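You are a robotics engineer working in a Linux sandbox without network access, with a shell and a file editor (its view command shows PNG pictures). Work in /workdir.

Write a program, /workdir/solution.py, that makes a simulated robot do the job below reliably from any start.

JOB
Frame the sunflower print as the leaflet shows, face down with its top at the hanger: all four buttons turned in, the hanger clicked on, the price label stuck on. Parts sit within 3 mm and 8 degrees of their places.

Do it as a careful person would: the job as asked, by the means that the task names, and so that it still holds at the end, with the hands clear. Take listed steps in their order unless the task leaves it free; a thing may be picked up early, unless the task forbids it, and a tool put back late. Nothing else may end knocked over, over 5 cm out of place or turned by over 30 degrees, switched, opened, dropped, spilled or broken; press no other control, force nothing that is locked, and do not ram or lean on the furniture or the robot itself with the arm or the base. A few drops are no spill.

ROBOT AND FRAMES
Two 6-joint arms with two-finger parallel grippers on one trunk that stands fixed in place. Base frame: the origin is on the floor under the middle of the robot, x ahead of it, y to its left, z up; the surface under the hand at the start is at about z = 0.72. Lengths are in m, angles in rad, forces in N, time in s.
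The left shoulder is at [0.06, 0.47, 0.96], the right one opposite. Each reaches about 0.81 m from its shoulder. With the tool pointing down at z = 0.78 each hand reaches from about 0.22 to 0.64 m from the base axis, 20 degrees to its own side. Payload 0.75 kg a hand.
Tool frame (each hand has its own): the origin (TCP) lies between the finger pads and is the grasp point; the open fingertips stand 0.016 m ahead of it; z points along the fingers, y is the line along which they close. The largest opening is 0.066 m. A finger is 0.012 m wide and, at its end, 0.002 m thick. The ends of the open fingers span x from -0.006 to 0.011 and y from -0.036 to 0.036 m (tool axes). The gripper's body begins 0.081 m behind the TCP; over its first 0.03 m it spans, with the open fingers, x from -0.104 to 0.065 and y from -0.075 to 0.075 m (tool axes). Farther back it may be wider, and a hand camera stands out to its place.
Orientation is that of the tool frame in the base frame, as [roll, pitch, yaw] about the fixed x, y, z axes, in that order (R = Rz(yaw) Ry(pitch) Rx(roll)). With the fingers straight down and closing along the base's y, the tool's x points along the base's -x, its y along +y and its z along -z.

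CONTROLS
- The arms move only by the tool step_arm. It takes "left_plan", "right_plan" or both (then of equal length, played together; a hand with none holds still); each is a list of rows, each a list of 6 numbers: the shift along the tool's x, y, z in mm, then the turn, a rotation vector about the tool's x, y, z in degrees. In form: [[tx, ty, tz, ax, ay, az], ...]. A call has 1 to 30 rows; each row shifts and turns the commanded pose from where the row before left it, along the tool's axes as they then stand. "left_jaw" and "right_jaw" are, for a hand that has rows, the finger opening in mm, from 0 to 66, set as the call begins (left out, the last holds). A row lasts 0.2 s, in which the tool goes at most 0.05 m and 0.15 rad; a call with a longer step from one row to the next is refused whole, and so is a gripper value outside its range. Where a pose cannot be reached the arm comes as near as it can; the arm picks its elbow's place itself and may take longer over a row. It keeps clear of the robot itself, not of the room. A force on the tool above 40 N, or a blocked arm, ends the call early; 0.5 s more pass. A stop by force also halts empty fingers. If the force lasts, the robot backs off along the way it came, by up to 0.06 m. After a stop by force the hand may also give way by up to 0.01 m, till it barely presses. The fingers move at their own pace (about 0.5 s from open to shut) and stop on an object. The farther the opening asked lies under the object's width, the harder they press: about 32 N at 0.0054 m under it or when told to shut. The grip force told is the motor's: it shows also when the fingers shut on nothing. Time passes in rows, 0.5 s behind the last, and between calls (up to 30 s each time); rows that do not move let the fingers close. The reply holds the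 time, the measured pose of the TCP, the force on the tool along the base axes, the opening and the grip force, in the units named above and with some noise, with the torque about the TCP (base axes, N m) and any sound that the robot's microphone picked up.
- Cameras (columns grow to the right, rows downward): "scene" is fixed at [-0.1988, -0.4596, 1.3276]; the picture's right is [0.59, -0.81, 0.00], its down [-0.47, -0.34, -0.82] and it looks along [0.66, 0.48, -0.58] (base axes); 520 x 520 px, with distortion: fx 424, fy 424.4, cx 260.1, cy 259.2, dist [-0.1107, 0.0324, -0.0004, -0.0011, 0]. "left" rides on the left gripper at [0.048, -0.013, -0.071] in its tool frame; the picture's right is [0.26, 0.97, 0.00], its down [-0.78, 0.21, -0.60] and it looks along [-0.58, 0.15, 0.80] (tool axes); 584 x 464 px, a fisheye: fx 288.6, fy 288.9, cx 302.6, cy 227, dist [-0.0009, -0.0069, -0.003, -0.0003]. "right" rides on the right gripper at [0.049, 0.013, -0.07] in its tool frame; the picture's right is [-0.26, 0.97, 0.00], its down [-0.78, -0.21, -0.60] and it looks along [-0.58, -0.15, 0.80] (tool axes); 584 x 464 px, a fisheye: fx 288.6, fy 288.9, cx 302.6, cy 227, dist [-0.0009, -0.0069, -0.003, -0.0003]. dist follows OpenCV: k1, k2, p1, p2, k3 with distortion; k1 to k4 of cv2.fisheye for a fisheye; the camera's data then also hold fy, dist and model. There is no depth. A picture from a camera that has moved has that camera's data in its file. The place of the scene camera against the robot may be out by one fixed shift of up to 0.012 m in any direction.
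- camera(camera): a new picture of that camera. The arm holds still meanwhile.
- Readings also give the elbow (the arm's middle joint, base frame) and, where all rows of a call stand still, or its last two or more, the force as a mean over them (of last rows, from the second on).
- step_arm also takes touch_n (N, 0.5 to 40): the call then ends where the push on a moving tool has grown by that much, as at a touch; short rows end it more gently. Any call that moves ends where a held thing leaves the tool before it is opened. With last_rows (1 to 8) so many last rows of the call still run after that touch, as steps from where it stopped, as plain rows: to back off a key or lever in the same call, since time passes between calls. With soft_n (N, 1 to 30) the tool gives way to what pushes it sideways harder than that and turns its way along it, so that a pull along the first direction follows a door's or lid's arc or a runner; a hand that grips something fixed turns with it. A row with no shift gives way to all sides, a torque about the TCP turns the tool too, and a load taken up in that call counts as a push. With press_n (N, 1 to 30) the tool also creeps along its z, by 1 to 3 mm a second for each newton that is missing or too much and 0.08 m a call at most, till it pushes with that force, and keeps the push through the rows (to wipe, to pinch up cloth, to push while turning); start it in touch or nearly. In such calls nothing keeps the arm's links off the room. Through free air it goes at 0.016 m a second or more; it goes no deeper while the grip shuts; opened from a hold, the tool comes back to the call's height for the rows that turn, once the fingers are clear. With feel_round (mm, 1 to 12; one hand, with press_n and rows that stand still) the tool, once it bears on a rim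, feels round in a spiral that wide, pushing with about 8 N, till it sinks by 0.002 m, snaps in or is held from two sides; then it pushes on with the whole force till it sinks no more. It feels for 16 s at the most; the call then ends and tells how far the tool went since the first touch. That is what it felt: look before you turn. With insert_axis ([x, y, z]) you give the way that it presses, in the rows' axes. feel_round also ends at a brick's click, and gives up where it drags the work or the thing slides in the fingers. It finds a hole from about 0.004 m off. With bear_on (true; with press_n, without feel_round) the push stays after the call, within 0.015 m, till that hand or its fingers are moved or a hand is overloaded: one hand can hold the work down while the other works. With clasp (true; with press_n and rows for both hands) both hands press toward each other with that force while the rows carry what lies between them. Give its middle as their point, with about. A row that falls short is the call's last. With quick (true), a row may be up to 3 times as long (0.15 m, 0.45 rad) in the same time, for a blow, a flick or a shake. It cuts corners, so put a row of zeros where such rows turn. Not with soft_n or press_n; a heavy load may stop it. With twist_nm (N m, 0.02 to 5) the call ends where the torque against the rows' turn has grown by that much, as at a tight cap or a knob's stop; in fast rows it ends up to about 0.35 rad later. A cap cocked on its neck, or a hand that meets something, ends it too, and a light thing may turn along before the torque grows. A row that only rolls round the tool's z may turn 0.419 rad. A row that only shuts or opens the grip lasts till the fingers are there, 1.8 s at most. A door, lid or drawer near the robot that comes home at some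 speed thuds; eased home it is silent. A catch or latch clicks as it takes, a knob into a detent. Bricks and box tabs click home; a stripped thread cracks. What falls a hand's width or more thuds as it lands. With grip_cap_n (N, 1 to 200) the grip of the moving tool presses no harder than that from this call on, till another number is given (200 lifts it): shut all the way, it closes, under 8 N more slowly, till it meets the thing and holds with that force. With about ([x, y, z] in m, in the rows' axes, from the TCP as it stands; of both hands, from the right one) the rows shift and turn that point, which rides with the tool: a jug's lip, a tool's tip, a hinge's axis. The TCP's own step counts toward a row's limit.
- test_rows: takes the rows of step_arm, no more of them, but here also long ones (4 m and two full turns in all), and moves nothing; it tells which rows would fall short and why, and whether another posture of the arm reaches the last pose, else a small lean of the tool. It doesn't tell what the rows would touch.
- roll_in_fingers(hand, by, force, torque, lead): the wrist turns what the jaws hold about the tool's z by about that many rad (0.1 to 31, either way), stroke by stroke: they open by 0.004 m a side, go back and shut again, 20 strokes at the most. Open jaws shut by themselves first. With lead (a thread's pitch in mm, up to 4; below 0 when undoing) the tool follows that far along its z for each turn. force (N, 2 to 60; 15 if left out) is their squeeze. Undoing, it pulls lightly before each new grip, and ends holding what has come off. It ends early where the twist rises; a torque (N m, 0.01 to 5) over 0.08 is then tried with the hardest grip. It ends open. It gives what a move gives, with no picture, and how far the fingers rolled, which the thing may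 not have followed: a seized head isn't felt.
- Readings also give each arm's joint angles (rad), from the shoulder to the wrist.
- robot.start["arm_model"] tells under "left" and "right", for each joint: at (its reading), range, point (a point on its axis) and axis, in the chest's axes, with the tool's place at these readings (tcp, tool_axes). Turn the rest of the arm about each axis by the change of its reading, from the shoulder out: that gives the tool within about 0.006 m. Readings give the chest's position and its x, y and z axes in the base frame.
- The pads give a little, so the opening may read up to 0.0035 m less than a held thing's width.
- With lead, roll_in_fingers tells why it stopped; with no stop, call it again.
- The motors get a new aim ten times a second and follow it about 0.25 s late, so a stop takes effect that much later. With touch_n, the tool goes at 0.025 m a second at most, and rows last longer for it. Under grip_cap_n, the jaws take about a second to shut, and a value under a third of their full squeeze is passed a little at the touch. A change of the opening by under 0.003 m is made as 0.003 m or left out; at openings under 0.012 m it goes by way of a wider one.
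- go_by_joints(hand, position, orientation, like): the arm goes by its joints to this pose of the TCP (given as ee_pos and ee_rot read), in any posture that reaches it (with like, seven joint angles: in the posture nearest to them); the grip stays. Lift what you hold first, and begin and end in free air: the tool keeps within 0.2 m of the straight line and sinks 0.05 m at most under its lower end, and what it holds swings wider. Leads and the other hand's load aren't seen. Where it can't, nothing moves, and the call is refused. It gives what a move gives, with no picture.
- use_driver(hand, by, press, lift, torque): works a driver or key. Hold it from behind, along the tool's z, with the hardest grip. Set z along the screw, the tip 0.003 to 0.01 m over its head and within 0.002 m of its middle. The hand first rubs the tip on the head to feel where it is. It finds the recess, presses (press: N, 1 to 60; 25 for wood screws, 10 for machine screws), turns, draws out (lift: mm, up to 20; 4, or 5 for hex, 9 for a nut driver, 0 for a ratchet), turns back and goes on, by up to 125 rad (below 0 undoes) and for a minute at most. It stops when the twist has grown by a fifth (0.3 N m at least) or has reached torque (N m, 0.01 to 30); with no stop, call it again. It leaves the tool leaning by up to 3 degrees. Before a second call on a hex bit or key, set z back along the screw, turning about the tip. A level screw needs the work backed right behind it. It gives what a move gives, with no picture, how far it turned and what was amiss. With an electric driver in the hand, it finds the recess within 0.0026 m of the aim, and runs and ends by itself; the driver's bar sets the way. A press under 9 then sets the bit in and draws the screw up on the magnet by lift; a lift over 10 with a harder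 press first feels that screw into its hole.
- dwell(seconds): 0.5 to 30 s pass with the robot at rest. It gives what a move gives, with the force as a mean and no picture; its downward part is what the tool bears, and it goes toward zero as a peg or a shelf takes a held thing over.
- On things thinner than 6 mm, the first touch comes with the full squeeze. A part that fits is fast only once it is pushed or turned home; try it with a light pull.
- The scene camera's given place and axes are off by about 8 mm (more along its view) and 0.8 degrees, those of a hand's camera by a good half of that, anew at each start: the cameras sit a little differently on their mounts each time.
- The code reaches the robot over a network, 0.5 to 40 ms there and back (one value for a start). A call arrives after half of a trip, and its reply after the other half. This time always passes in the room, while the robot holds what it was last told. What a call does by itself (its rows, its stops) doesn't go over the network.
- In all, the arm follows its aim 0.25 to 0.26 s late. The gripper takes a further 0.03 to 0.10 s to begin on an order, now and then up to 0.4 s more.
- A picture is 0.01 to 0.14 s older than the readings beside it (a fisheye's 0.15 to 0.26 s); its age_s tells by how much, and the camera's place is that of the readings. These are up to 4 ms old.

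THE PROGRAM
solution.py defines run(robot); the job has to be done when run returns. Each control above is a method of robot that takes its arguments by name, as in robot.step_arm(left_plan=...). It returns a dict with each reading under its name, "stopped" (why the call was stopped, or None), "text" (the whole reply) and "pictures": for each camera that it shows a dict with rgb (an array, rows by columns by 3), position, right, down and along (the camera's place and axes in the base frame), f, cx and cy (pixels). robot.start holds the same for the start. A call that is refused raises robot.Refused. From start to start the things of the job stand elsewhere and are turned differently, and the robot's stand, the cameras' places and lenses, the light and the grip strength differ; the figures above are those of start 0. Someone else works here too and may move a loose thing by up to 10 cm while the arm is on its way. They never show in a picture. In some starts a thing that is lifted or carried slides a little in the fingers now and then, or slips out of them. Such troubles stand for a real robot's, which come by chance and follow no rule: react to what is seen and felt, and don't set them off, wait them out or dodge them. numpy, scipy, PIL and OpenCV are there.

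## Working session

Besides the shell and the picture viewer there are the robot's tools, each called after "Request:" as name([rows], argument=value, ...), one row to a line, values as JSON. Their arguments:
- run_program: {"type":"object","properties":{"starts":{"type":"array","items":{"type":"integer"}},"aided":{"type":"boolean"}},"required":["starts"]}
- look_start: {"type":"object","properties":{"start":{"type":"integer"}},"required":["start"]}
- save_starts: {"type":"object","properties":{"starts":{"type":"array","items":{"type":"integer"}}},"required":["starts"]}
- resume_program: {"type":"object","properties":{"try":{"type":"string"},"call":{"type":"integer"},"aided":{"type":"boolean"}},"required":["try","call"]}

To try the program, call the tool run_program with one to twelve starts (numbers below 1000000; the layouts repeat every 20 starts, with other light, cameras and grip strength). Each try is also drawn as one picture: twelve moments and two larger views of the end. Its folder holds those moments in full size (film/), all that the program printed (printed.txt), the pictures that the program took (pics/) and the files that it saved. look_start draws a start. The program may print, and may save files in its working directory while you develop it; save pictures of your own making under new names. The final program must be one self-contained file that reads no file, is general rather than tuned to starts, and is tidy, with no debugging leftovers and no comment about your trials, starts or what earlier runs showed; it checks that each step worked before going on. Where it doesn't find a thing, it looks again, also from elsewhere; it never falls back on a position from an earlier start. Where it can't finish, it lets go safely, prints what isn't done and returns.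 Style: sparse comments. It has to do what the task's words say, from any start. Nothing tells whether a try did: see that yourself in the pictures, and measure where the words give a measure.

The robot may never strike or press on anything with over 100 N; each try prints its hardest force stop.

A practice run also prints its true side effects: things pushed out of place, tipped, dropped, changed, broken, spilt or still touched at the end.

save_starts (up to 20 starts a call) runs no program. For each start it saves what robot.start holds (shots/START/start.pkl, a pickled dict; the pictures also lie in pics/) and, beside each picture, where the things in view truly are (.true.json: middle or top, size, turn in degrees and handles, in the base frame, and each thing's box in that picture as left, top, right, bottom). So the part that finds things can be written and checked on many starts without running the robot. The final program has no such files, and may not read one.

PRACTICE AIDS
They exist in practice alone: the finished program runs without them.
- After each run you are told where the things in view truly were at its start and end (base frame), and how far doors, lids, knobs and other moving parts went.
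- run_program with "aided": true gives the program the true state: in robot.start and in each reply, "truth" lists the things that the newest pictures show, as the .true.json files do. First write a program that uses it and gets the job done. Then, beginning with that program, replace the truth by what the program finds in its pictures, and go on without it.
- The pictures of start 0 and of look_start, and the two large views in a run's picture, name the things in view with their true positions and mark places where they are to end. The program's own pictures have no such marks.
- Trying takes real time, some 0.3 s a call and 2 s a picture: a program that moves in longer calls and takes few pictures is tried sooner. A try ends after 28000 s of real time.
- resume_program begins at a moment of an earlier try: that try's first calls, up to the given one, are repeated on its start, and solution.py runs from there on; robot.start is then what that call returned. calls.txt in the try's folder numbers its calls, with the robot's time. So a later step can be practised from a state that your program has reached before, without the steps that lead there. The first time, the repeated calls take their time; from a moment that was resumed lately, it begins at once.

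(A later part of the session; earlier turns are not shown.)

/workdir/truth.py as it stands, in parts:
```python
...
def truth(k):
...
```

```bash
cd /workdir; cat src/e_job.py src/f_sheets.py src/g_buttons.py
```

```text
# ---------------------------------------------------------------- the job

MIDDLE = np.array([0.43, 0.0, TABLE])
FACING = np.arange(-150, -29, 6) * DEG
LOOSE = np.repeat([0.02, 0.1], 3)
SLIDING = np.array([0.02, 0.02, 0.3 * MM, 2 * MM, 2 * MM, 0.2])


class Job:
    def __init__(self, robot):
        self.frame = Frame()
        self.unseen = Thing('unseen part of the table', [block(150, 900, -600, 600, 0, 165),
                                                        block(620, 900, -330, 350, 0, 275)], flat(0, 0, 0))
        self.sheets = [Sheet('glass pane', 2, (-1, 1, 0), glass_tint),
                       Sheet('window mat', 2, (-0.3, 0, 1), mat_tint, (68, 114)),
                       Print('sunflower print', 2, (-0.5, 0, 1), print_tint),
                       Sheet('backing board', 3, (0.6, -1, 0), backing_tint)]
        self.feeder, self.leaflet = Feeder(), Leaflet()
        self.things = [self.frame, self.unseen, self.feeder, self.leaflet, *self.sheets]
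        self.things += [sheet.holder for sheet in self.sheets]
        self.left, self.right = self.arms = [Arm(robot, side, self.things) for side in ('left', 'right')]
        self.left.other, self.right.other = self.right, self.left
        self.sightings, self.places = [], []

    def park(self, arm):
        arm.travel(arm.joints(facing(-Z, Y, (0.3, 0.38 * arm.sign, 0.99))))

    def sight_frame(self, view, radius, yaws):
        """Measure the frame from one view, for the calibration."""
        frame = self.frame
        score, guess = search(frame, [view], frame.centre, radius, yaws, 4 * MM)
        fits = []
        for half in (0, np.pi)[:1 + (np.ptp(yaws) > np.pi)]:
            frame.pose = guess @ turn(Z * half)
            fits.append((fit(frame, [view], LOOSE, (12, 8, 5, 3, 2, 1.5)), frame.pose, frame.firmness))
        share, frame.pose, frame.firmness = max(fits, key=lambda option: option[0])
        note('sight', view.arm.side, score, [round(f[0], 2) for f in fits], frame.centre)
        if score < 0.5 or share < 0.65 or not view.sees(view.project(apply(frame.pose, frame.PLATE))).any():
            return False
        self.sightings.append((view.arm, view.raw, max(len(self.places) - 1, 0), inv(view.pose) @ frame.pose,
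                               frame.firmness))
        return True

    def recalibrate(self):
        self.places, errors = calibrate(self.arms, self.sightings, self.places)
        self.frame.pose = self.places[-1]
        note('calibrated', errors.round(1))

    def survey(self):
        """Look at the frame from many sides with each hand, to learn the arms' errors."""
        frame, views = self.frame, []
        frame.pose = flat(*MIDDLE[:2], 0)
        for arm in self.arms:
            arm.sync()
        self.park(self.right)
        for arm in self.arms:
            own, good = [], 0
            for side, rise, roll in ((140, 65, 1), (95, 55, 2.4), (90, 75, 0), (175, 55, 0.8), (150, 75, -1),
                                     (120, 60, 1.5), (160, 60, 0), (110, 70, 0.5)):
                arm.travel(arm.vantage(frame.centre, side * DEG * arm.sign, rise * DEG, 0.28, -roll * arm.sign), OPEN)
                own.append(arm.look())
                yaws = yaw_of(frame.pose) + np.arange(-8, 9, 4) * DEG if good else np.arange(0, 360, 5) * DEG
                before = frame.pose
                if self.sight_frame(own[-1], 0.06 if good else 0.18, yaws):
                    good += 1
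                    self.places = self.places or [flat(*frame.centre[:2], yaw_of(frame.pose))]
                    self.recalibrate()
                else:
                    frame.pose = before
                if good == 5:
                    break
            if good < 3:
                raise Trouble('the frame was not found')
            arm.outline, share = finger_mount(arm, own)
            note('fingers', share, change(arm.lens, arm.outline) / MM)
            self.recalibrate()
            for x, y, side, rise in ((0.5, 0.32, 175, 50), (0.55, 0.3, 140, 55), (0.34, 0.25, 170, 80)):
                arm.travel(arm.vantage(np.array([x, y * arm.sign, 0.76]), side * DEG * arm.sign, rise * DEG, 0.3))
                own.append(arm.look())
            self.park(arm)
            views += own
        for view in views:
            view.place()
        frame.known = True
        return views

    def take_stock(self, views):
        for thing in (*self.sheets, self.feeder, self.leaflet):
            score, T = search(thing, views, (0.52, 0), (0.3, 0.5), FACING, 5 * MM)
            note('stock', thing.name, score, T[:2, 3], yaw_of(T) / DEG)
            thing.stand(T)
        self.unseen.known = False

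    def move_frame(self, goal):
        """Take the frame by a side rail and slide it to the goal."""
        frame, options = self.frame, []
        for arm, x, y, lean, half in itertools.product(self.arms, (-63.5, 63.5), (-48, 48), (0, -20, 20), (1, -1)):
            hold = facing(heading(np.pi / 2, (lean - 90) * DEG), X * half, MM * np.array([x, y, 7.5])) @ shift(*-TIP)
            poses = [shift(z=h) @ T @ hold for T, h in ((frame.pose, 0.06), (frame.pose, 0), (goal, 0), (goal, 0.06))]
            options.append((arm.ease(poses, [frame], 0.045, margin=0.004) - abs(lean) / 200, arm, poses))
        ease, arm, (above, hold, there, away) = max(options, key=lambda option: option[0])
        note('move frame', arm.side, ease)
        arm.travel(arm.joints(above), 0.045)
        arm.line(shift(z=0.022) @ hold)
        note(arm.settle(shift(z=0.022) @ hold, within=MM) / MM)
        arm.line(hold, 0.006)
        note(arm.settle(hold, within=MM) / MM)
        arm.grip(0.015)
        note(arm.gap)
        arm.line(shift(z=2 * MM) @ there, free=False)
        note(change(arm.pose, there) / MM)
        arm.grip(0.045)
        arm.line(away)
        frame.pose = goal


# ---------------------------------------------------------------- the four sheets

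SLOPE, STEEP = 30 * DEG, 60 * DEG
BITE, CHUTE = 4 * MM, 38 * MM


def seat_height(frame):
    return frame.LIP * MM + sum(sheet.thickness for sheet in frame.filled)


def laying(frame, sheet, side=1, offset=(0, 0, 0), slope=SLOPE, roll=0.0):
    """The sheet's pose on the frame, raised about its far corner on that side from where it is to lie."""
    z = seat_height(frame)
    corner = np.array([51 * MM * side, 76 * MM, z])
    return (shift(*offset) @ about(corner, Y * roll * side) @ about(corner, -X * slope)
            @ shift(z=z + sheet.thickness / 2) @ turn(X * np.pi))


def release(frame, grip, cant=30 * DEG):
    """Poses of the open hand in which a sheet's near edge slides down a corner of the lower finger and off its tip."""
    far = np.array([0, 76.3 * MM, seat_height(frame)])
    tip = TIP + Y * CHUTE / 2 * np.sign(grip[1, 2])

    def hand(slope, pitch, roll):
        edge = far + 0.152 * heading(-np.pi / 2, slope)
        return shift(*edge) @ turn(X * (np.pi - pitch)) @ shift(0, -76 * MM, -CHUTE / 2) @ inv(grip) @ about(tip, Z * roll)

    slopes = np.array([5, 25]) * DEG
    least = np.interp((frame.TOP + 5) * MM, [apply(hand(slope, STEEP, cant), tip)[2] for slope in slopes], slopes)
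    way = [hand(*step) for step in np.linspace((SLOPE - CHUTE / 0.3, SLOPE, 0), (least, STEEP, cant), 14)]
    x, y, _ = apply(way[-1], tip)
    way.append(shift(-0.042 - x, -0.082 - y) @ way[-1])
    return [frame.pose @ T for T in way]


def find_sheet(job, sheet, arm):
    for rise, distance in ((40, 0.2), (50, 0.28), (60, 0.36)):
        front = sheet.pose[:3, 2]
        arm.travel(arm.vantage(apply(sheet.pose, outline(corners(*sheet.SIZE, 0), 0.03)[0]), np.arctan2(front[1], front[0]), rise * DEG, distance), OPEN)
        view = arm.look()
        before, fits = sheet.holder.pose, []
        for guess in (before, search(sheet, [view], sheet.centre, 0.12, FACING, 4 * MM, 0.7)[1]):
            sheet.stand(guess)
            share = fit(sheet, [view], [0.02, 0.004, 0.02, 0.02, 0.15, 0.02], (12, 8, 5, 3, 2), [sheet.holder])
            fits.append((share, sheet.pose))
        share, sheet.pose = max(fits, key=lambda option: option[0])
        note('find', sheet.name, [round(f[0], 2) for f in fits], sheet.centre, yaw_of(sheet.pose) / DEG); tr(sheet.name)
        keep(view, [sheet])
        if share > 0.7:
            sheet.holder.pose = flat(*apply(sheet.pose, -82 * MM * Y)[:2], yaw_of(sheet.pose))
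            return
        sheet.stand(before)
    raise Trouble('the %s was not found' % sheet.name)


def drawn_near(sheet, tip, drag=0.0):
    """The sheet's pose with its holder tipped and slid toward the robot."""
    return sheet.pose @ shift(z=drag * MM) @ about(MM * np.array([0, -82, 34]), X * tip * DEG)


def plan_grasp(job, sheet):
    """An arm and its way to the sheet's top edge. A sheet too far off is tipped into reach and stood up nearer,
    since it would jam in a tilted holder."""
    leans = [(tip, lean) for tip in range(0, 37, 3) for lean in range(0, 2 * tip + 1, 3)]
    options = []
    for arm, skew, half in itertools.product(job.arms, (0, 15, -15), (1, -1)):
        hold = shift(y=76 * MM - BITE) @ turn(Z * skew * DEG) @ facing(-Y, Z * half) @ shift(-TIP[0])

        def reached(poses):
            return all(leeway(arm.joints(T)) > 0.02 for T in poses)

        def tipping(tip, lean):
            arc = [drawn_near(sheet, tip * s) @ about(76 * MM * Y, X * lean * DEG * (1 - s)) @ hold
                   for s in np.linspace(0, 1, tip // 2 + 1)]
            return [arc[0] @ shift(z=-0.05)] + arc

        def lifting(tip, drag):
            return [drawn_near(sheet, min(tip, 3), drag) @ shift(y=h) @ hold for h in (0, 0.035)]

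        tip, lean = next((option for option in leans if reached(tipping(*option))), (None, None))
        drag = next((drag for drag in range(0, 150, 6) if tip is not None and reached(lifting(tip, drag))), None)
        if drag is None:
            continue
        slide = [drawn_near(sheet, *step) @ hold for step in np.linspace((tip, 0), (min(tip, 3), drag), 1 + drag // 5)]
        way = tipping(tip, lean), slide[1:], lifting(tip, drag)[1]
        lay = [job.frame.pose @ laying(job.frame, sheet, offset=Z * h) @ hold for h in (0.03, 0)]
        ease = min(arm.ease([*way[0][:2], slide[0], slide[-1], way[2]], [sheet], 0.04),
                   arm.ease(lay + release(job.frame, inv(hold))[::7], [job.frame, sheet], 0.02, margin=0))
        if ease > 0:
            options.append((tip + drag / 4 + abs(skew) / 2 - 10 * ease, arm, hold, way, drag, (skew, half, tip, lean, drag)))
    if not options:
        raise Trouble('the %s is out of reach' % sheet.name)
    best = min(options, key=lambda option: option[0])
    note('plan', best[1].side, best[5])
    return best[1:5]


def take_sheet(job, sheet):
    find_sheet(job, sheet, job.left if sheet.centre[1] > 0 else job.right)
    arm, hold, ((above, *arc), slide, lifted), drag = plan_grasp(job, sheet)
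    arm.travel(arm.joints(above), 0.04, 0.012)
    note('above', arm.settle(above, within=1.5 * MM) / MM)
    arm.line(arc[0])
    if len(arc) > 1:
        arm.through(arc[:1] * 2 + arc, 0.016)
    note('at', arm.settle(arc[-1], within=1.5 * MM, tries=4) / MM)
    arm.grip(0)
    note('gap', arm.gap / MM, change(arc[-1], arm.pose) / MM)
    if slide:
        arm.through(slide, free=False)
        keep(arm.look(), [sheet]); trh(sheet); tr(sheet.name)
    sheet.holder.pose, sheet.drawn = sheet.holder.pose @ shift(y=-drag * MM), drag * MM
    arm.line(lifted, 0.005, free=False)
    arm.load = (sheet, inv(hold))
    sheet.known = False
    keep(arm.look(), [sheet]); trh(sheet)
    return arm


def put_back(job, sheet, arm):
    """Slide the empty holder back to where it stood, with the fingertips on its top."""
    holder, options = sheet.holder, []
    for half, lean in itertools.product((1, -1), (20, 30, 40, 50)):
        touch = shift(y=0.016, z=0.022) @ turn(X * lean * DEG) @ facing(-Z, X * half)
        touch = touch @ shift(*-lowest(touch))
        poses = [holder.pose @ shift(y=y, z=z) @ touch for y, z in
                 ((0, 0.04), (0, 0.006), (0.004, -0.004), (sheet.drawn, -0.004), (sheet.drawn - 0.01, 0.04))]
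        options.append((arm.ease(poses, [holder], 0) - lean / 400, poses))
    above, start, down, there, away = max(options, key=lambda option: option[0])[1]
    arm.travel(arm.joints(above), 0)
    arm.line(start)
    arm.settle(start, within=1.5 * MM, tries=4)
    arm.through(between([start, down, there], 0.005), free=False)
    arm.line(away)
    holder.pose, sheet.drawn = holder.pose @ shift(y=sheet.drawn), 0.0
    keep(arm.look(), []); trh(sheet)


def watch(job, arm):
    """Measure the frame and the held sheet with both cameras."""
    frame, (sheet, grip) = job.frame, arm.load
    own, other = arm.look(), arm.other.look()
    sheet.pose = arm.pose @ grip
    shares = fit_together([frame, sheet], [np.repeat([5 * MM, 0.02], 3), [4 * MM, 4 * MM, 1.5 * MM, 0.02, 0.015, 0.05]],
                          own, other)
    arm.load = (sheet, inv(arm.pose) @ sheet.pose)
    note('watch', np.array(shares).round(2), (change(grip, arm.load[1]) / MM).round(1),
         'corners', (apply(inv(frame.pose) @ sheet.pose, corners(102, 152, sheet.thickness / 2 / MM)[:2]) / MM).round(1).tolist(),
         'frame', (frame.centre / MM).round(1), yaw_of(frame.pose) / DEG)
    keep(own, [frame, sheet])
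    keep(other, [frame, sheet])
    return min(shares)


def enter(job, arm, side):
    """Lower one far corner into the rebate, push it into the frame's corner, and bring the other one down."""
    frame, (sheet, _) = job.frame, arm.load
    depth = frame.TOP - seat_height(frame) / MM
    sunk = 0.0 if frame.filled else 4.0
    roll = (depth - sunk + 4) / 102

    def hand(x, y, z, tilt=roll):
        return frame.pose @ laying(frame, sheet, side, MM * np.array([x * side, y, z]), roll=tilt) @ inv(arm.load[1])

    corner = MM * np.array([51 * side, -76, 0])
    for height, within in ((depth + 3, 1.2), (sunk + 0.5, 0.8)):
        goal = hand(-4, -6, height)
        arm.line(goal, 0.004)
        note('settle', arm.settle(goal, apply(arm.load[1], corner), within * MM) / MM)
        watch(job, arm)
    way = [hand(*step) for step in np.linspace((-4, -6, sunk, roll), (2, 2, sunk, roll), 6)[1:]]
    way += [hand(*step) for step in np.linspace((2, 2, sunk, roll), (4.5, 4, sunk, 0), 7)[1:]]
    way += [hand(*step) for step in np.linspace((4.5, 4, sunk, 0), (4, 6, 0, 0), 3)[1:]]
    arm.through(way, free=False)
    watch(job, arm)


def let_down(job, arm):
    frame, (sheet, grip) = job.frame, arm.load
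    *way, out = release(frame, grip)
    arm.load = None
    arm.grip(CHUTE)
    arm.through(way, free=False)
    arm.line(out, 0.003)
    arm.line(out @ shift(z=-0.06))


def overlook(job, arm, margin=0.02):
    frame = job.frame
    arm.travel(arm.vantage(apply(frame.pose, outline(corners(151, 150, 16, 25), 0.02)[0]),
                           yaw_of(frame.pose) + (90 + 70 * arm.sign) * DEG, 68 * DEG, 0.18, margin=margin), OPEN)


def inspect(job, sheet, arm, other):
    """How high the sheet's highest corner lies over its seat, from this arm's view and an earlier one."""
    frame = job.frame
    overlook(job, arm)
    own = arm.look()
    fit(frame, [own], np.repeat([0.01, 0.02], 3), (12, 8, 5))
    seat = laying(frame, sheet, slope=0)
    sheet.pose = frame.pose @ seat
    shares = fit_together([frame, sheet], [np.repeat([5 * MM, 0.02], 3), np.repeat([5 * MM, 0.04], 3)], own, other)
    miss = apply(inv(frame.pose) @ sheet.pose, corners(*sheet.SIZE, 0)) - apply(seat, corners(*sheet.SIZE, 0))
    note('inspect', np.round(shares, 2), 'xy', (miss.mean(0)[:2] / MM).round(1), 'z', (miss[:, 2] / MM).round(1), 'frame', (frame.centre / MM).round(1))
    keep(own, [frame, sheet]); keep(other, [frame, sheet]); tr(sheet.name, 'picture frame')
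    return miss[:, 2].max()


def coax(job, sheet, arm, depth):
    """Stroke a sheet that rests on a rail toward the rebate with both fingertips."""
    frame = job.frame
    lying = inv(frame.pose) @ sheet.pose @ turn(X * np.pi)
    miss = lying[:3, 3] * (1, 1, 0)
    way = unit(lying[:3, 2] * (0.102, 0.152, 0) - miss)
    axis = np.eye(3)[np.abs(way).argmax()] * np.sign(way)
    spot = -axis * (0.042, 0.066, 0) + Z * sheet.thickness / 2
    options = []
    for half, lean in itertools.product((1, -1), (0, 20, -20)):
        touch = lying @ shift(*spot) @ turn(np.cross(axis, Z) * lean * DEG) @ facing(-Z, np.cross(Z, axis) * half)
        touch = touch @ shift(*-lowest(touch))
        home = shift(*-miss) @ about(lying[:3, 3], -Z * yaw_of(lying)) @ touch
        poses = [frame.pose @ shift(*way * ahead + Z * up) @ T for T, ahead, up in
                 ((touch, -0.005, 0.04), (touch, -0.005, 0.004), (touch, 0.005, -depth / 2), (home, 0.014, -depth), (home, 0.014, 0.04))]
        options.append((arm.ease(poses, [frame], 0.05, margin=0) - abs(lean) / 200, poses))
    above, start, *stroke, away = max(options, key=lambda option: option[0])[1]
    arm.travel(arm.joints(above), 0.05)
    arm.line(start, 0.006)
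    note('coax', way, arm.settle(start, within=MM) / MM)
    arm.through(between([start] + stroke, 0.0025), free=False)
    note('stroked', apply(inv(frame.pose) @ arm.pose, TIP) / MM, apply(inv(frame.pose) @ stroke[-1], TIP) / MM)
    arm.line(away)


def lay_sheet(job, sheet):
    frame = job.frame
    arm = take_sheet(job, sheet); tr(sheet.name)
    arm.travel(arm.joints(frame.pose @ laying(frame, sheet, offset=Z * 0.035) @ inv(arm.load[1])))
    sheet.pose, sheet.known = arm.pose @ arm.load[1], True
    overlook(job, arm.other, 0.03)
    watch(job, arm)
    enter(job, arm, 1 if frame.centre[1] > 0 else -1)
    let_down(job, arm)
    sheet.known, sheet.contrast = False, (0.5, 0.5, -0.4)
    for depth in (4.5, 6, 7, 7):
        other = arm.other.look()
        job.park(arm.other)
        if inspect(job, sheet, arm, other) < 3 * MM:
            break
        coax(job, sheet, arm, depth * MM)
        job.park(arm)
        overlook(job, arm.other)
    frame.filled.append(sheet)
    if sheet.drawn > 0.02:
        put_back(job, sheet, arm)


# ---------------------------------------------------------------- the buttons

BUTTONS = {'top': (41.8, -85.8, 0), 'right': (60.6, -12, 90), 'left': (-60.6, 12, -90), 'bottom': (-10, 85.8, 180)}
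TURNED = 94 * DEG


def brass(colours):
    bright, red, blue = colours
    return ramp(blue, -0.55, -0.8) * ramp(red, 0.0, 0.12)


def button_pose(frame, name, angle):
    x, y, parked = BUTTONS[name]
    return frame.pose @ shift(x * MM, y * MM, frame.TOP * MM) @ turn(Z * (parked * DEG + angle))


def button_angle(frame, name, view):
    """How far the button is turned in, or None if it is not in view."""
    angles = np.arange(-12, 103, 1.5) * DEG
    tab = MM * np.array([(x, y, 1.5) for x in (8, 11, 14, 17) for y in (-2.5, 0, 2.5)] + [(x, 0, z) for x in (9, 12, 15) for z in (5, 9)])
    uv = view.project(np.array([apply(button_pose(frame, name, angle), tab) for angle in angles]))
    score = (sample(brass(view.colours()), uv) * view.sees(uv)).mean(1)
    weight = np.maximum(score - 0.7 * score.max(), 0)
    note('button', name, score.max(), angles @ weight / weight.sum() / DEG)
    return angles @ weight / weight.sum() if score.max() > 0.4 else None


def refit_frame(job, view):
    share = fit(job.frame, [view], np.repeat([5 * MM, 0.02], 3), (12, 8, 5, 3, 2, 1.5))
    note('frame', share, job.frame.centre / MM, yaw_of(job.frame.pose) / DEG); keep(view, [job.frame])
    return share


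def turn_button(job, name, angle):
    """Pinch the button's fin and turn it about its pivot."""
    frame, options = job.frame, []

    def hand(hold, angle, height=0.0):
        return shift(z=height) @ button_pose(frame, name, angle) @ hold

    for arm, half, lean in itertools.product(job.arms, (1, -1), (0, 15, -15, 25, -25, 35, -35)):
        hold = shift((12 - lean / 15) * MM, 0, 3.5 * MM) @ turn(Y * lean * DEG) @ facing(-Z, Y * half)
        hold = hold @ shift(*-TIP) @ shift(z=-5 * MM * abs(np.sin(lean * DEG)))
        poses = [hand(hold, angle, 0.04)] + [hand(hold, a) for a in np.linspace(angle, TURNED, 5)] + [hand(hold, TURNED, 0.04)]
        options.append((arm.ease(poses, [frame], 0.024, margin=0) - abs(lean) / 150, arm, hold, lean))
    ease, arm, hold, lean = max(options, key=lambda option: option[0])
    note('turn', name, arm.side, lean, ease)
    arm.travel(arm.joints(hand(hold, angle, 0.04)), OPEN)
    refit_frame(job, arm.look())
    arm.line(hand(hold, angle, 0.012), 0.006, 0.024)
    arm.settle(hand(hold, angle, 0.012), within=MM, tries=4)
    arm.line(hand(hold, angle), 0.004)
    note('at', arm.settle(hand(hold, angle), within=MM, tries=5) / MM)
    arm.grip(0)
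    note('gap', arm.gap / MM)
    arm.through([hand(hold, a) for a in np.arange(angle, TURNED, 5 * DEG)], free=False)
    arm.grip(0.024)
    arm.line(shift(z=0.05) @ arm.pose)
    arm.grip(OPEN)
    view = arm.look()
    refit_frame(job, view)
    job.park(arm)
    tr(name + ' turn button')
    return button_angle(frame, name, view)
```

```bash
cd /workdir; cat dev/dbg.py dev/s6.py dev/s9.py dev/s10.py; cat notes.sh kept.py lib.py fake.py truth.py t19.py; ls runs
```

```text
# ---- development only
import pickle, time
np.set_printoptions(precision=4, suppress=True, linewidth=170)
LOGF = []
def note(*a):
    t = ' '.join('%.3f' % x if isinstance(x, (float, np.floating)) else str(x) for x in a)
    LOGF.append(t)
    if ROBOT: ROBOT[0].flush(t)
    else: print(t)
ROBOT = []
class Spy:
    def __init__(s, robot):
        s.r = robot; s.start = robot.start; s.Refused = robot.Refused; s.calls = 0; s.truth = {}; s.last = robot.start; s.t = robot.start.get('time', 0); s.take(robot.start)
        s.f = open('notes.txt', 'w'); ROBOT[:] = [s]
    def flush(s, t): s.f.write('[%d %.0fs] %s\n' % (s.calls, s.t, t)); s.f.flush()
    def take(s, r):
        s.t = r.get('time', s.t)
        for th in r.get('truth') or []:
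            n = th['name']
            if n == 'sheet holder':
                near = [k for k, t in s.truth.items() if k.startswith(n) and length(np.subtract(t['centre'], th['centre'])[:2]) < 0.05]
                n = near[0] if near else n + str(len(s.truth))
            s.truth[n] = th
    def __getattr__(s, n):
        f = getattr(s.r, n)
        def g(*a, **k):
            r = f(*a, **k); s.calls += 1; s.take(r)
            if n != 'camera': s.last = r
            if r.get('stopped'): s.flush('STOPPED ' + str(r['stopped'])[:150])
            if 'out of reach' in r.get('text', '') and n != 'test_rows': s.flush('SHORT ' + r['text'][r['text'].index('out of reach'):][:150])
            if 'sound' in r.get('text', ''): s.flush('SOUND ' + r['text'][r['text'].index('sound'):][:100])
            return r
        return g
def tr(*names):
    for n in names:
        t = ROBOT[0].truth.get(n)
        note('  truth', n, t and {k: t[k] for k in ('centre', 'yaw', 'tilt', 'foot_top_z', 'now') if k in t})
class Pk(pickle.Pickler):
    def persistent_id(s, o):
        if isinstance(o, Spy): return 'robot'
        if isinstance(o, (type, type(note))) and globals().get(o.__name__) is o and o.__module__ == Spy.__module__: return 'c:' + o.__name__
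    def reducer_override(s, o):
        if globals().get(type(o).__name__) is type(o) and type(o).__module__ == Spy.__module__:
            d = dict(o.__dict__)
            if isinstance(o, View): d['rgb'] = d['rgb'].astype(np.float16)
            import copyreg
            return copyreg._reconstructor, (type(o), object, None), d
        return NotImplemented
class Upk(pickle.Unpickler):
    def persistent_load(s, p): return (ROBOT[0] if ROBOT else None) if p == 'robot' else globals()[p[2:]]
def dump(o, name):
    with open(name + '.pkl', 'wb') as f: Pk(f).dump(o)
    if ROBOT: note('dumped', name)
def undump(path):
    return Upk(open(path, 'rb')).load()
def fix(views):
    for v in views: v.rgb = v.rgb.astype(np.float32)
    return views
LAGS = []
_play = Arm.play
def play(self, aims, jaw=None, **o):
    q0 = self.q; r = _play(self, aims, jaw, **o)
    LAGS.append((self.side, q0, np.array(aims), self.q, self.force)); return r
Arm.play = play
import copy
KEPT = []
def keep(view, things):
    v = copy.copy(view); v.arm = None
    KEPT.append((v, [copy.copy(t) for t in things], len(LOGF)))
    for t in KEPT[-1][1]:
        if hasattr(t, 'filled'): t.filled = list(t.filled)
def checkpoint(job, name):
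    dump((job, ROBOT[0].calls, ROBOT[0].truth), name)
def restore(path):
    job, ROBOT[0].calls, ROBOT[0].truth = undump(path); return job
def experiment(body):
    def run(robot):
        robot = Spy(robot)
        try: body(robot)
        finally: dump(KEPT, 'kept'); dump(LAGS, 'lags')
    return run
def trh(sheet):
    hs = [t for n, t in ROBOT[0].truth.items() if n.startswith('sheet holder')]
    t = min(hs, key=lambda t: length(np.array(t['centre'])[:2] - sheet.holder.pose[:2, 3]))
    note('  holder', t['centre'], t['yaw'], t['tilt'])
@experiment
def run(robot):
    job = Job(robot)
    job.take_stock(job.survey())
    job.move_frame(flat(0.41, 0, -90 * DEG))
    for a in job.arms: job.park(a)
    checkpoint(job, 'squared')
    for sheet in job.sheets:
        lay_sheet(job, sheet)
    for a in job.arms: job.park(a)
    checkpoint(job, 'filled')
@experiment
def run(robot):
    job = restore('/workdir/runs/024_start15/filled.pkl')
    for a in job.arms: a.balanced = True
    for name in BUTTONS:
        turn_button(job, name, 0)
    checkpoint(job, 'buttoned')
    h = robot.truth['picture hanger']; note(h); note(robot.truth['price label']); note(robot.truth['label feeder']); note(robot.truth['hanger block'])
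    c = np.array(h['centre']); arm = job.left; views = []
    for az, el, d in ((0, 80, 0.115), (90, 45, 0.125), (180, 45, 0.125), (-90, 45, 0.125), (135, 35, 0.13), (30, 50, 0.125)):
        arm.travel(arm.vantage(c, az * DEG, el * DEG, d, margin=0.008), OPEN, 0.008); views.append(arm.look()); keep(views[-1], [])
    job.park(arm)
    c = np.array(robot.truth['price label']['centre']); arm = job.right
    for az, el, d in ((180, 80, 0.14), (-90, 35, 0.15), (180, 30, 0.15), (90, 35, 0.15), (-120, 15, 0.17)):
        arm.travel(arm.vantage(c, az * DEG, el * DEG, d, margin=0.015), OPEN, 0.015); views.append(arm.look()); keep(views[-1], [])
    job.park(arm)
import re
@experiment
def run(robot):
    job = Job(robot); out = []
    rng = np.random.default_rng(1)
    for arm in job.arms: arm.sync()
    for arm in job.arms: job.unseen.known = False; job.park(arm); arm.sync()
    for arm in job.arms:
        n = 0
        while n < 220:
            q = rng.uniform(LOWEST, HIGHEST); q[3] *= 0.5; q[5] *= 0.8
            T = arm.at(q)
            p = T[:3, 3]
            if not (0.05 < p[0] < 0.42 and 0.74 < p[2] < 1.02 and 0.0 < p[1] * arm.sign < 0.45) or T[2, 2] > 0.1: continue
            P = np.concatenate([apply(T, skin(s, 0.02)) for s in hand_solids(OPEN)])
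            if P[:, 2].min() < 0.72 or ((P[:, 0] < 0.24) & (P[:, 2] < 0.88)).any(): continue
            d = -X if rng.uniform() < 0.5 and P[:, 2].min() < 0.86 else -Z
            if d[2] and P[:, 0].min() > 0.2: continue
            G = shift(*d * 0.2) @ T
            if min(leeway(arm.joints(shift(*d * s) @ T)) for s in (0.05, 0.1, 0.15)) < 0: continue
            poses = [arm.aim] + [arm.at(arm.q + (q - arm.q) * s) for s in np.linspace(0, 1, 11)[1:]] + [G]
            rows = [(change(a, b) / np.repeat([MM, DEG], 3)).tolist() for a, b in zip(poses, poses[1:])]
            try: r = robot.test_rows(**{arm.side + '_plan': rows})
            except robot.Refused as e: continue
            n += 1
            out.append((arm.side, T, d, r['text']))
    dump(out, 'probe')
#!/bin/bash
R=$(ls -d /workdir/runs/* | tail -${1:-1} | head -1); echo $R; cat $R/notes.txt | grep -v -e 'sight ' -e calibrated -e 'dumped [kl]' | sed "s/'centre': //; s/'foot_top_z': //; s/np.float64//g; s/  */ /g"; tail -4 $R/printed.txt
from lib import *
import sys
# kept.py run cols scale [indices] [-n no overlay]
a=[x for x in sys.argv[1:] if x[0]!='-' or x[1].isdigit()]
run=last(None if a[0]=='l' else a[0]) if len(a[0])<3 or a[0][0]!='0' else glob.glob('/workdir/runs/%s*'%a[0])[0]
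K=undump(run+'/kept.pkl'); print(run,len(K))
idx=[int(x) for x in a[3:]] or range(len(K)); k=float(a[2]); ims=[]
for i in idx:
    v,things,n=K[i]; fix([v])
    things=[t for t in things if hasattr(t,'edges')] if '-n' not in sys.argv else []
    ims.append(over(v,things,k,crop='-c' in sys.argv and bool(things)))
show(ims,int(a[1]),labels=list(idx))
import glob
for _f in sorted(glob.glob('/workdir/src/[a-y]*.py'))+['/workdir/dev/dbg.py']: exec(compile(open(_f).read(),_f,'exec'))
from tile import tile
def show(ims,cols=1,out='/workdir/v/a.png',scale=1,labels=None): tile([np.ascontiguousarray(np.clip(i,0,255).astype(np.uint8)[...,::-1]) if i.ndim==3 else np.clip(i,0,255).astype(np.uint8) for i in ims],cols,out,scale,labels)
def big(v,k=1): return cv2.resize(np.clip(v.rgb,0,255).astype(np.uint8),None,fx=k,fy=k,interpolation=cv2.INTER_CUBIC)
def draw(im,uv,col=(255,0,0),k=1):
    for u,v in uv:
        if np.isfinite(u) and abs(u)<3000 and abs(v)<3000: cv2.circle(im,(int(round(((u+.5)*k-.5)*8)),int(round(((v+.5)*k-.5)*8))),5,col,-1,cv2.LINE_AA,3)
    return im
def over(v,things,k=2,crop=True,pad=25):
    im=big(v,k); U=[]
    for t,col in zip(things,[(255,0,0),(0,0,255),(0,255,0),(255,0,255),(0,255,255)]*3):
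        eye=apply(inv(t.pose),v.pose[:3,3]); P=t.edges(eye)[0]
        if not len(P): continue
        P=P[~shadowed(P,eye,t.solids)]; uv=v.project(apply(t.pose,P)); U.append(uv); draw(im,uv[v.sees(uv)],col,k)
    if crop:
        U=np.concatenate(U); a=np.maximum((U.min(0)-pad)*k,0).astype(int); b=((U.max(0)+pad)*k).astype(int); im=im[a[1]:b[1],a[0]:b[0]]
    return im
def last(k=None,n=1):
    r=sorted(glob.glob('/workdir/runs/*_start%s'%('*' if k is None else k))); return r[-n]
from lib import *
class Fake:
    class Refused(Exception): pass
    def __init__(s,k):
        s.start=pickle.load(open(f'/workdir/shots/{k}/start.pkl','rb')); s.T={n:pose(Rotation.from_euler('xyz',s.start[n+'_ee_rot']).as_matrix(),s.start[n+'_ee_pos']) for n in ('left','right')}; s.rows=0; s.gap={'left':.066,'right':.066}
    def reply(s):
        r={'stopped':None,'text':''}
        for n,T in s.T.items(): r.update({n+'_ee_pos':T[:3,3],n+'_ee_rot':Rotation.from_matrix(T[:3,:3]).as_euler('xyz'),n+'_finger_gap':s.gap[n],n+'_ft_force':[0,0,0]})
        return r
    def go_by_joints(s,**k): return s.reply()
    def step_arm(s,**k):
        for n in s.T:
            for row in k.get(n+'_plan',[]): s.T[n]=nudge(s.T[n],np.array(row)*np.repeat([MM,DEG],3)); s.rows+=1
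            if n+'_jaw' in k: s.gap[n]=k[n+'_jaw']*MM
        return s.reply()
import json,glob
def truth(k):
    d={}
    for c in ['scene','left','right']:
        try: t=json.load(open(f'shots/{k}/pics/000_{c}.true.json'))
        except: continue
        for th in t['things']:
            n=th['name']
            if n=='sheet holder': n+=str(th['centre'])
            d.setdefault(n,th)
    return d
from fake import *
job=Job(Fake(15)); job.unseen.known=False
for a in job.arms: a.raw=a.joints(facing(-Z, Y, (0.3, 0.38 * a.sign, 0.99)))
arm=job.left
def hold(lean,half):
    # hanger axes: lean from +z toward +y
    w=np.array([0,np.sin(lean*DEG),np.cos(lean*DEG)])
    return facing(-w,X*half,MM*np.array([0,0.5,7]))@shift(*-TIP)
for fx,fy,fyaw in ((.435,0,-80),(.435,0,-90),(.435,0,-110),(.435,0,-130),(.46,0.03,-90),(.46,0.03,-120),(.43,0.0,-150),(.40,0.03,-180)):
    job.frame.stand(flat(fx,fy,fyaw*DEG)); out=[]
    for flip in (0,180):
        seat=job.frame.pose@shift(0,-.0916,.0162)@turn(Z*flip*DEG)
        for half in (1,-1):
            out.append(' '.join('%5.2f'%arm.ease([shift(z=h)@seat@hold(lean,half) for h in (0,.03)],[job.frame],0.03,margin=0.004) for lean in (40,45,50)))
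    print(fx,fy,fyaw,' | '.join(out))
job.frame.known=False
for x,y in ((.3,.2),(.35,.2),(.4,.2),(.35,.12),(.42,.15),(.3,.33)):
  for half in (1,-1):
    print(x,y,half,' '.join('%5.2f'%arm.ease([shift(z=h)@flat(x,y,yaw*DEG,0.725)@turn(X*np.pi/2)@hold(45+5*half*0,half) for h in (0,.03)],[],0.035,margin=0.0) for yaw in range(-180,180,30)))
002_start3
003_start13
004_start13
005_start13
006_start13
007_start13
008_start13
009_start0
009_start6
010_start0
010_start13
010_start27
011_start14
011_start15
011_start6
011_start9
012_start9
013_start7
014_start7
015_start7
016_start7
017_start7
018_start7
019_start7
020_start7
021_start14
021_start2
021_start7
022_start14
023_start14
024_start12
024_start15
025_start15
026_start15
027_start15
028_start15
029_start1
```

```bash
cd /workdir; python - <<'E'
import json,glob
for k in (0,15):
    for f in sorted(glob.glob(f'shots/{k}/**/*.true.json', recursive=True))[:1]:
        print(f); d=json.load(open(f))
        print(json.dumps(d)[:5000])
E
ls runs/026_start15; tail -5 runs/026_start15/calls.txt
```

```text
shots/0/pics/000_left.true.json
{"time_s": 0.0, "things": [{"name": "picture frame", "centre": [0.453, -0.057, 0.728], "size": [0.151, 0.201, 0.016], "yaw": -94.0, "tilt": 0, "foot_top_z": [0.72, 0.736], "box": [148, 105, 256, 249]}, {"name": "glass pane", "centre": [0.439, 0.305, 0.802], "size": [0.102, 0.152, 0.002], "yaw": -77.0, "tilt": 89, "foot_top_z": [0.726, 0.878], "box": [427, 228, 451, 247]}, {"name": "window mat", "centre": [0.488, -0.243, 0.802], "size": [0.102, 0.152, 0.002], "yaw": -73.0, "tilt": 91, "foot_top_z": [0.726, 0.878]}, {"name": "sunflower print", "centre": [0.637, 0.324, 0.802], "size": [0.102, 0.152, 0.002], "yaw": -94.0, "tilt": 89, "foot_top_z": [0.726, 0.878], "box": [352, 301, 396, 366]}, {"name":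 "backing board", "centre": [0.593, -0.299, 0.802], "size": [0.102, 0.152, 0.003], "yaw": -93.0, "tilt": 90, "foot_top_z": [0.726, 0.878]}, {"name": "price label", "centre": [0.278, -0.319, 0.795], "size": [0.05, 0.075, 0.0], "yaw": -69.0, "tilt": 0, "foot_top_z": [0.795, 0.796], "box": [10, 32, 73, 116]}, {"name": "picture hanger", "centre": [0.364, 0.143, 0.725], "size": [0.04, 0.01, 0.017], "yaw": 173.0, "tilt": 90, "foot_top_z": [0.72, 0.73], "box": [323, 145, 342, 172]}, {"name": "label feeder", "centre": [0.32, -0.303, 0.757], "size": [0.12, 0.118, 0.075], "yaw": -69.0, "tilt": 0, "foot_top_z": [0.72, 0.795], "box": [4, 26, 128, 158]}, {"name": "left turn button", "centre": [0.459, 0.003, 0.741], "handles": [[0.457, 0.004, 0.744]], "moves": "turns", "axis": [0.0, 0.0, 1.0], "pivot": [0.468, 0.003, 0.736], "now": 0.0, "shut_open": [0.0, 90.0], "box": [225, 192, 232, 208]}, {"name": "top turn button", "centre": [0.364, -0.103, 0.741], "handles": [[0.364, -0.105, 0.744]], "moves": "turns", "axis": [0.0, 0.0, 1.0], "pivot": [0.364, -0.094, 0.736], "now": 0.0, "shut_open": [0.0, 90.0], "box": [158, 124, 178, 136]}, {"name": "sheet holder", "centre": [0.486, -0.244, 0.731], "size": [0.124, 0.068, 0.022], "yaw": -73.0, "tilt": 0, "foot_top_z": [0.72, 0.742], "box": [67, 161, 129, 194]}, {"name": "right turn button", "centre": [0.447, -0.117, 0.741], "handles": [[0.449, -0.118, 0.744]], "moves": "turns", "axis": [0.0, 0.0, 1.0], "pivot": [0.437, -0.117, 0.736], "now": 0.0, "shut_open": [0.0, 90.0]}, {"name": "hanger block", "centre": [0.34, 0.29, 0.729], "size": [0.07, 0.044, 0.018], "yaw": -90.0, "tilt": 0, "foot_top_z": [0.72, 0.738], "box": [400, 150, 453, 191]}, {"name": "sheet holder", "centre": [0.593, -0.299, 0.731], "size": [0.124, 0.068, 0.022], "yaw": -93.0, "tilt":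 0, "foot_top_z": [0.72, 0.742]}, {"name": "bottom turn button", "centre": [0.539, -0.043, 0.741], "handles": [[0.54, -0.04, 0.744]], "moves": "turns", "axis": [0.0, 0.0, 1.0], "pivot": [0.539, -0.052, 0.736], "now": 0.0, "shut_open": [0.0, 90.0], "box": [191, 231, 204, 241]}, {"name": "sheet holder", "centre": [0.44, 0.305, 0.731], "size": [0.124, 0.068, 0.022], "yaw": -77.0, "tilt": 0, "foot_top_z": [0.72, 0.742], "box": [372, 204, 448, 245]}]}
shots/15/pics/000_left.true.json
{"time_s": 0.0, "things": [{"name": "picture frame", "centre": [0.494, 0.07, 0.728], "size": [0.151, 0.201, 0.016], "yaw": -51.0, "tilt": 0, "foot_top_z": [0.72, 0.736], "box": [93, 58, 264, 217]}, {"name": "glass pane", "centre": [0.469, 0.365, 0.802], "size": [0.102, 0.152, 0.002], "yaw": -91.0, "tilt": 89, "foot_top_z": [0.726, 0.878], "box": [356, 190, 459, 277]}, {"name": "window mat", "centre": [0.546, -0.289, 0.802], "size": [0.102, 0.152, 0.002], "yaw": -70.0, "tilt": 91, "foot_top_z": [0.726, 0.878], "box": [-16, 150, 22, 182]}, {"name": "sunflower print", "centre": [0.574, 0.339, 0.802], "size": [0.102, 0.152, 0.002], "yaw": -86.0, "tilt": 89, "foot_top_z": [0.726, 0.878], "box": [311, 246, 401, 330]}, {"name": "backing board", "centre": [0.68, -0.171, 0.802], "size": [0.102, 0.152, 0.003], "yaw": -59.0, "tilt": 90, "foot_top_z": [0.726, 0.878]}, {"name": "price label", "centre": [0.326, -0.27, 0.795], "size": [0.05, 0.075, 0.0], "yaw": -111.0, "tilt": 0, "foot_top_z": [0.795, 0.796]}, {"name": "picture hanger", "centre": [0.322, 0.352, 0.725], "size": [0.04, 0.01, 0.017], "yaw": 114.0, "tilt": 90, "foot_top_z": [0.72, 0.73], "box": [405, 87, 438, 107]}, {"name": "label feeder", "centre": [0.368, -0.286, 0.757], "size": [0.12, 0.118, 0.075], "yaw": -111.0, "tilt": 0, "foot_top_z": [0.72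, 0.795], "box": [-5, 12, 57, 117]}, {"name": "top turn button", "centre": [0.46, -0.024, 0.741], "handles": [[0.462, -0.025, 0.744]], "moves": "turns", "axis": [0.0, 0.0, 1.0], "pivot": [0.454, -0.016, 0.736], "now": 0.0, "shut_open": [0.0, 90.0], "box": [107, 118, 126, 132]}, {"name": "left turn button", "centre": [0.458, 0.119, 0.741], "handles": [[0.456, 0.118, 0.744]], "moves": "turns", "axis": [0.0, 0.0, 1.0], "pivot": [0.466, 0.125, 0.736], "now": 0.0, "shut_open": [0.0, 90.0], "box": [207, 136, 220, 151]}, {"name": "hanger block", "centre": [0.39, 0.34, 0.729], "size": [0.07, 0.044, 0.018], "yaw": -90.0, "tilt": 0, "foot_top_z": [0.72, 0.738], "box": [361, 114, 427, 167]}, {"name": "sheet holder", "centre": [0.544, -0.29, 0.731], "size": [0.124, 0.068, 0.022], "yaw": -70.0, "tilt": 0, "foot_top_z": [0.72, 0.742], "box": [-14, 121, 44, 183]}, {"name": "bottom turn button", "centre": [0.549, 0.14, 0.741], "handles": [[0.547, 0.141, 0.744]], "moves": "turns", "axis": [0.0, 0.0, 1.0], "pivot": [0.555, 0.132, 0.736], "now": 0.0, "shut_open": [0.0, 90.0]}, {"name": "right turn button", "centre": [0.531, 0.022, 0.741], "handles": [[0.532, 0.023, 0.744]], "moves": "turns", "axis": [0.0, 0.0, 1.0], "pivot": [0.523, 0.016, 0.736], "now": 0.0, "shut_open": [0.0, 90.0]}, {"name": "sheet holder", "centre": [0.47, 0.365, 0.731], "size": [0.124, 0.068, 0.022], "yaw": -91.0, "tilt": 0, "foot_top_z": [0.72, 0.742], "box": [337, 159, 434, 228]}, {"name": "sheet holder", "centre": [0.576, 0.339, 0.731], "size": [0.124, 0.068, 0.022], "yaw": -86.0, "tilt": 0, "foot_top_z": [0.72, 0.742], "box": [300, 220, 388, 265]}]}
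buttoned.pkl
calls.txt
film
film.png
kept.pkl
lags.pkl
notes.txt
pics
printed.txt
solution.py
354 804.3 s step_arm
355 810.6 s step_arm
356 810.6 s camera
357 811.6 s step_arm
358 812.3 s step_arm
```

```bash
cd /workdir; python kept.py 026 3 1 -11 -10 -6 -5 -4 -3 -n; python - <<'E'
from truth import truth
for k in range(20):
    d=truth(k)
    g=lambda n:(d[n]['centre'],d[n]['yaw'],d[n]['tilt']) if n in d else None
    print(k,g('picture hanger'),g('hanger block'),g('price label'))
E
```

```text
/workdir/runs/026_start15 19
0 ([0.364, 0.143, 0.725], 173.0, 90) ([0.34, 0.29, 0.729], -90.0, 0) ([0.278, -0.319, 0.795], -69.0, 0)
1 ([0.308, 0.223, 0.725], 50.0, 90) ([0.29, 0.34, 0.729], -90.0, 0) ([0.26, -0.308, 0.795], -59.0, 0)
2 ([0.301, 0.182, 0.725], 14.0, 90) ([0.34, 0.29, 0.729], -90.0, 0) ([0.321, -0.341, 0.795], -110.0, 0)
3 ([0.308, 0.197, 0.725], -143.0, 90) ([0.34, 0.29, 0.729], -90.0, 0) ([0.315, -0.295, 0.795], -93.0, 0)
4 ([0.306, 0.211, 0.725], -42.0, 90) ([0.34, 0.29, 0.729], -90.0, 0) ([0.318, -0.276, 0.795], -122.0, 0)
5 ([0.264, 0.163, 0.725], 61.0, 90) ([0.34, 0.29, 0.729], -90.0, 0) ([0.318, -0.303, 0.795], -124.0, 0)
6 ([0.394, 0.122, 0.725], -97.0, 90) ([0.29, 0.29, 0.729], -90.0, 0) ([0.255, -0.284, 0.795], -92.0, 0)
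7 ([0.311, 0.279, 0.725], -180.0, 90) ([0.39, 0.24, 0.729], -90.0, 0) ([0.31, -0.364, 0.795], -81.0, 0)
8 ([0.432, 0.187, 0.725], -12.0, 90) ([0.34, 0.29, 0.729], -90.0, 0) ([0.297, -0.316, 0.795], -103.0, 0)
9 ([0.283, 0.252, 0.725], -67.0, 90) ([0.34, 0.34, 0.729], -90.0, 0) ([0.307, -0.269, 0.795], -114.0, 0)
10 ([0.283, 0.167, 0.725], 175.0, 90) ([0.34, 0.29, 0.729], -90.0, 0) ([0.284, -0.335, 0.795], -74.0, 0)
11 ([0.381, 0.207, 0.725], 115.0, 90) ([0.34, 0.29, 0.729], -90.0, 0) ([0.269, -0.266, 0.795], -93.0, 0)
12 ([0.344, 0.17, 0.725], -170.0, 90) ([0.34, 0.34, 0.729], -90.0, 0) ([0.324, -0.27, 0.795], -100.0, 0)
13 ([0.408, 0.113, 0.725], -155.0, 90) ([0.34, 0.34, 0.729], -90.0, 0) ([0.297, -0.309, 0.795], -60.0, 0)
14 ([0.334, 0.241, 0.725], 89.0, 90) ([0.39, 0.34, 0.729], -90.0, 0) ([0.349, -0.265, 0.795], -121.0, 0)
15 ([0.322, 0.352, 0.725], 114.0, 90) ([0.39, 0.34, 0.729], -90.0, 0) ([0.326, -0.27, 0.795], -111.0, 0)
16 ([0.383, 0.19, 0.725], 18.0, 90) ([0.34, 0.29, 0.729], -90.0, 0) ([0.294, -0.341, 0.795], -66.0, 0)
17 ([0.399, 0.235, 0.725], 56.0, 90) ([0.34, 0.29, 0.729], -90.0, 0) ([0.249, -0.332, 0.795], -90.0, 0)
18 ([0.282, 0.314, 0.725], -15.0, 90) ([0.34, 0.29, 0.729], -90.0, 0) ([0.313, -0.345, 0.795], -106.0, 0)
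19 ([0.375, 0.193, 0.725], -47.0, 90) ([0.34, 0.29, 0.729], -90.0, 0) ([0.264, -0.357, 0.795], -92.0, 0)
```

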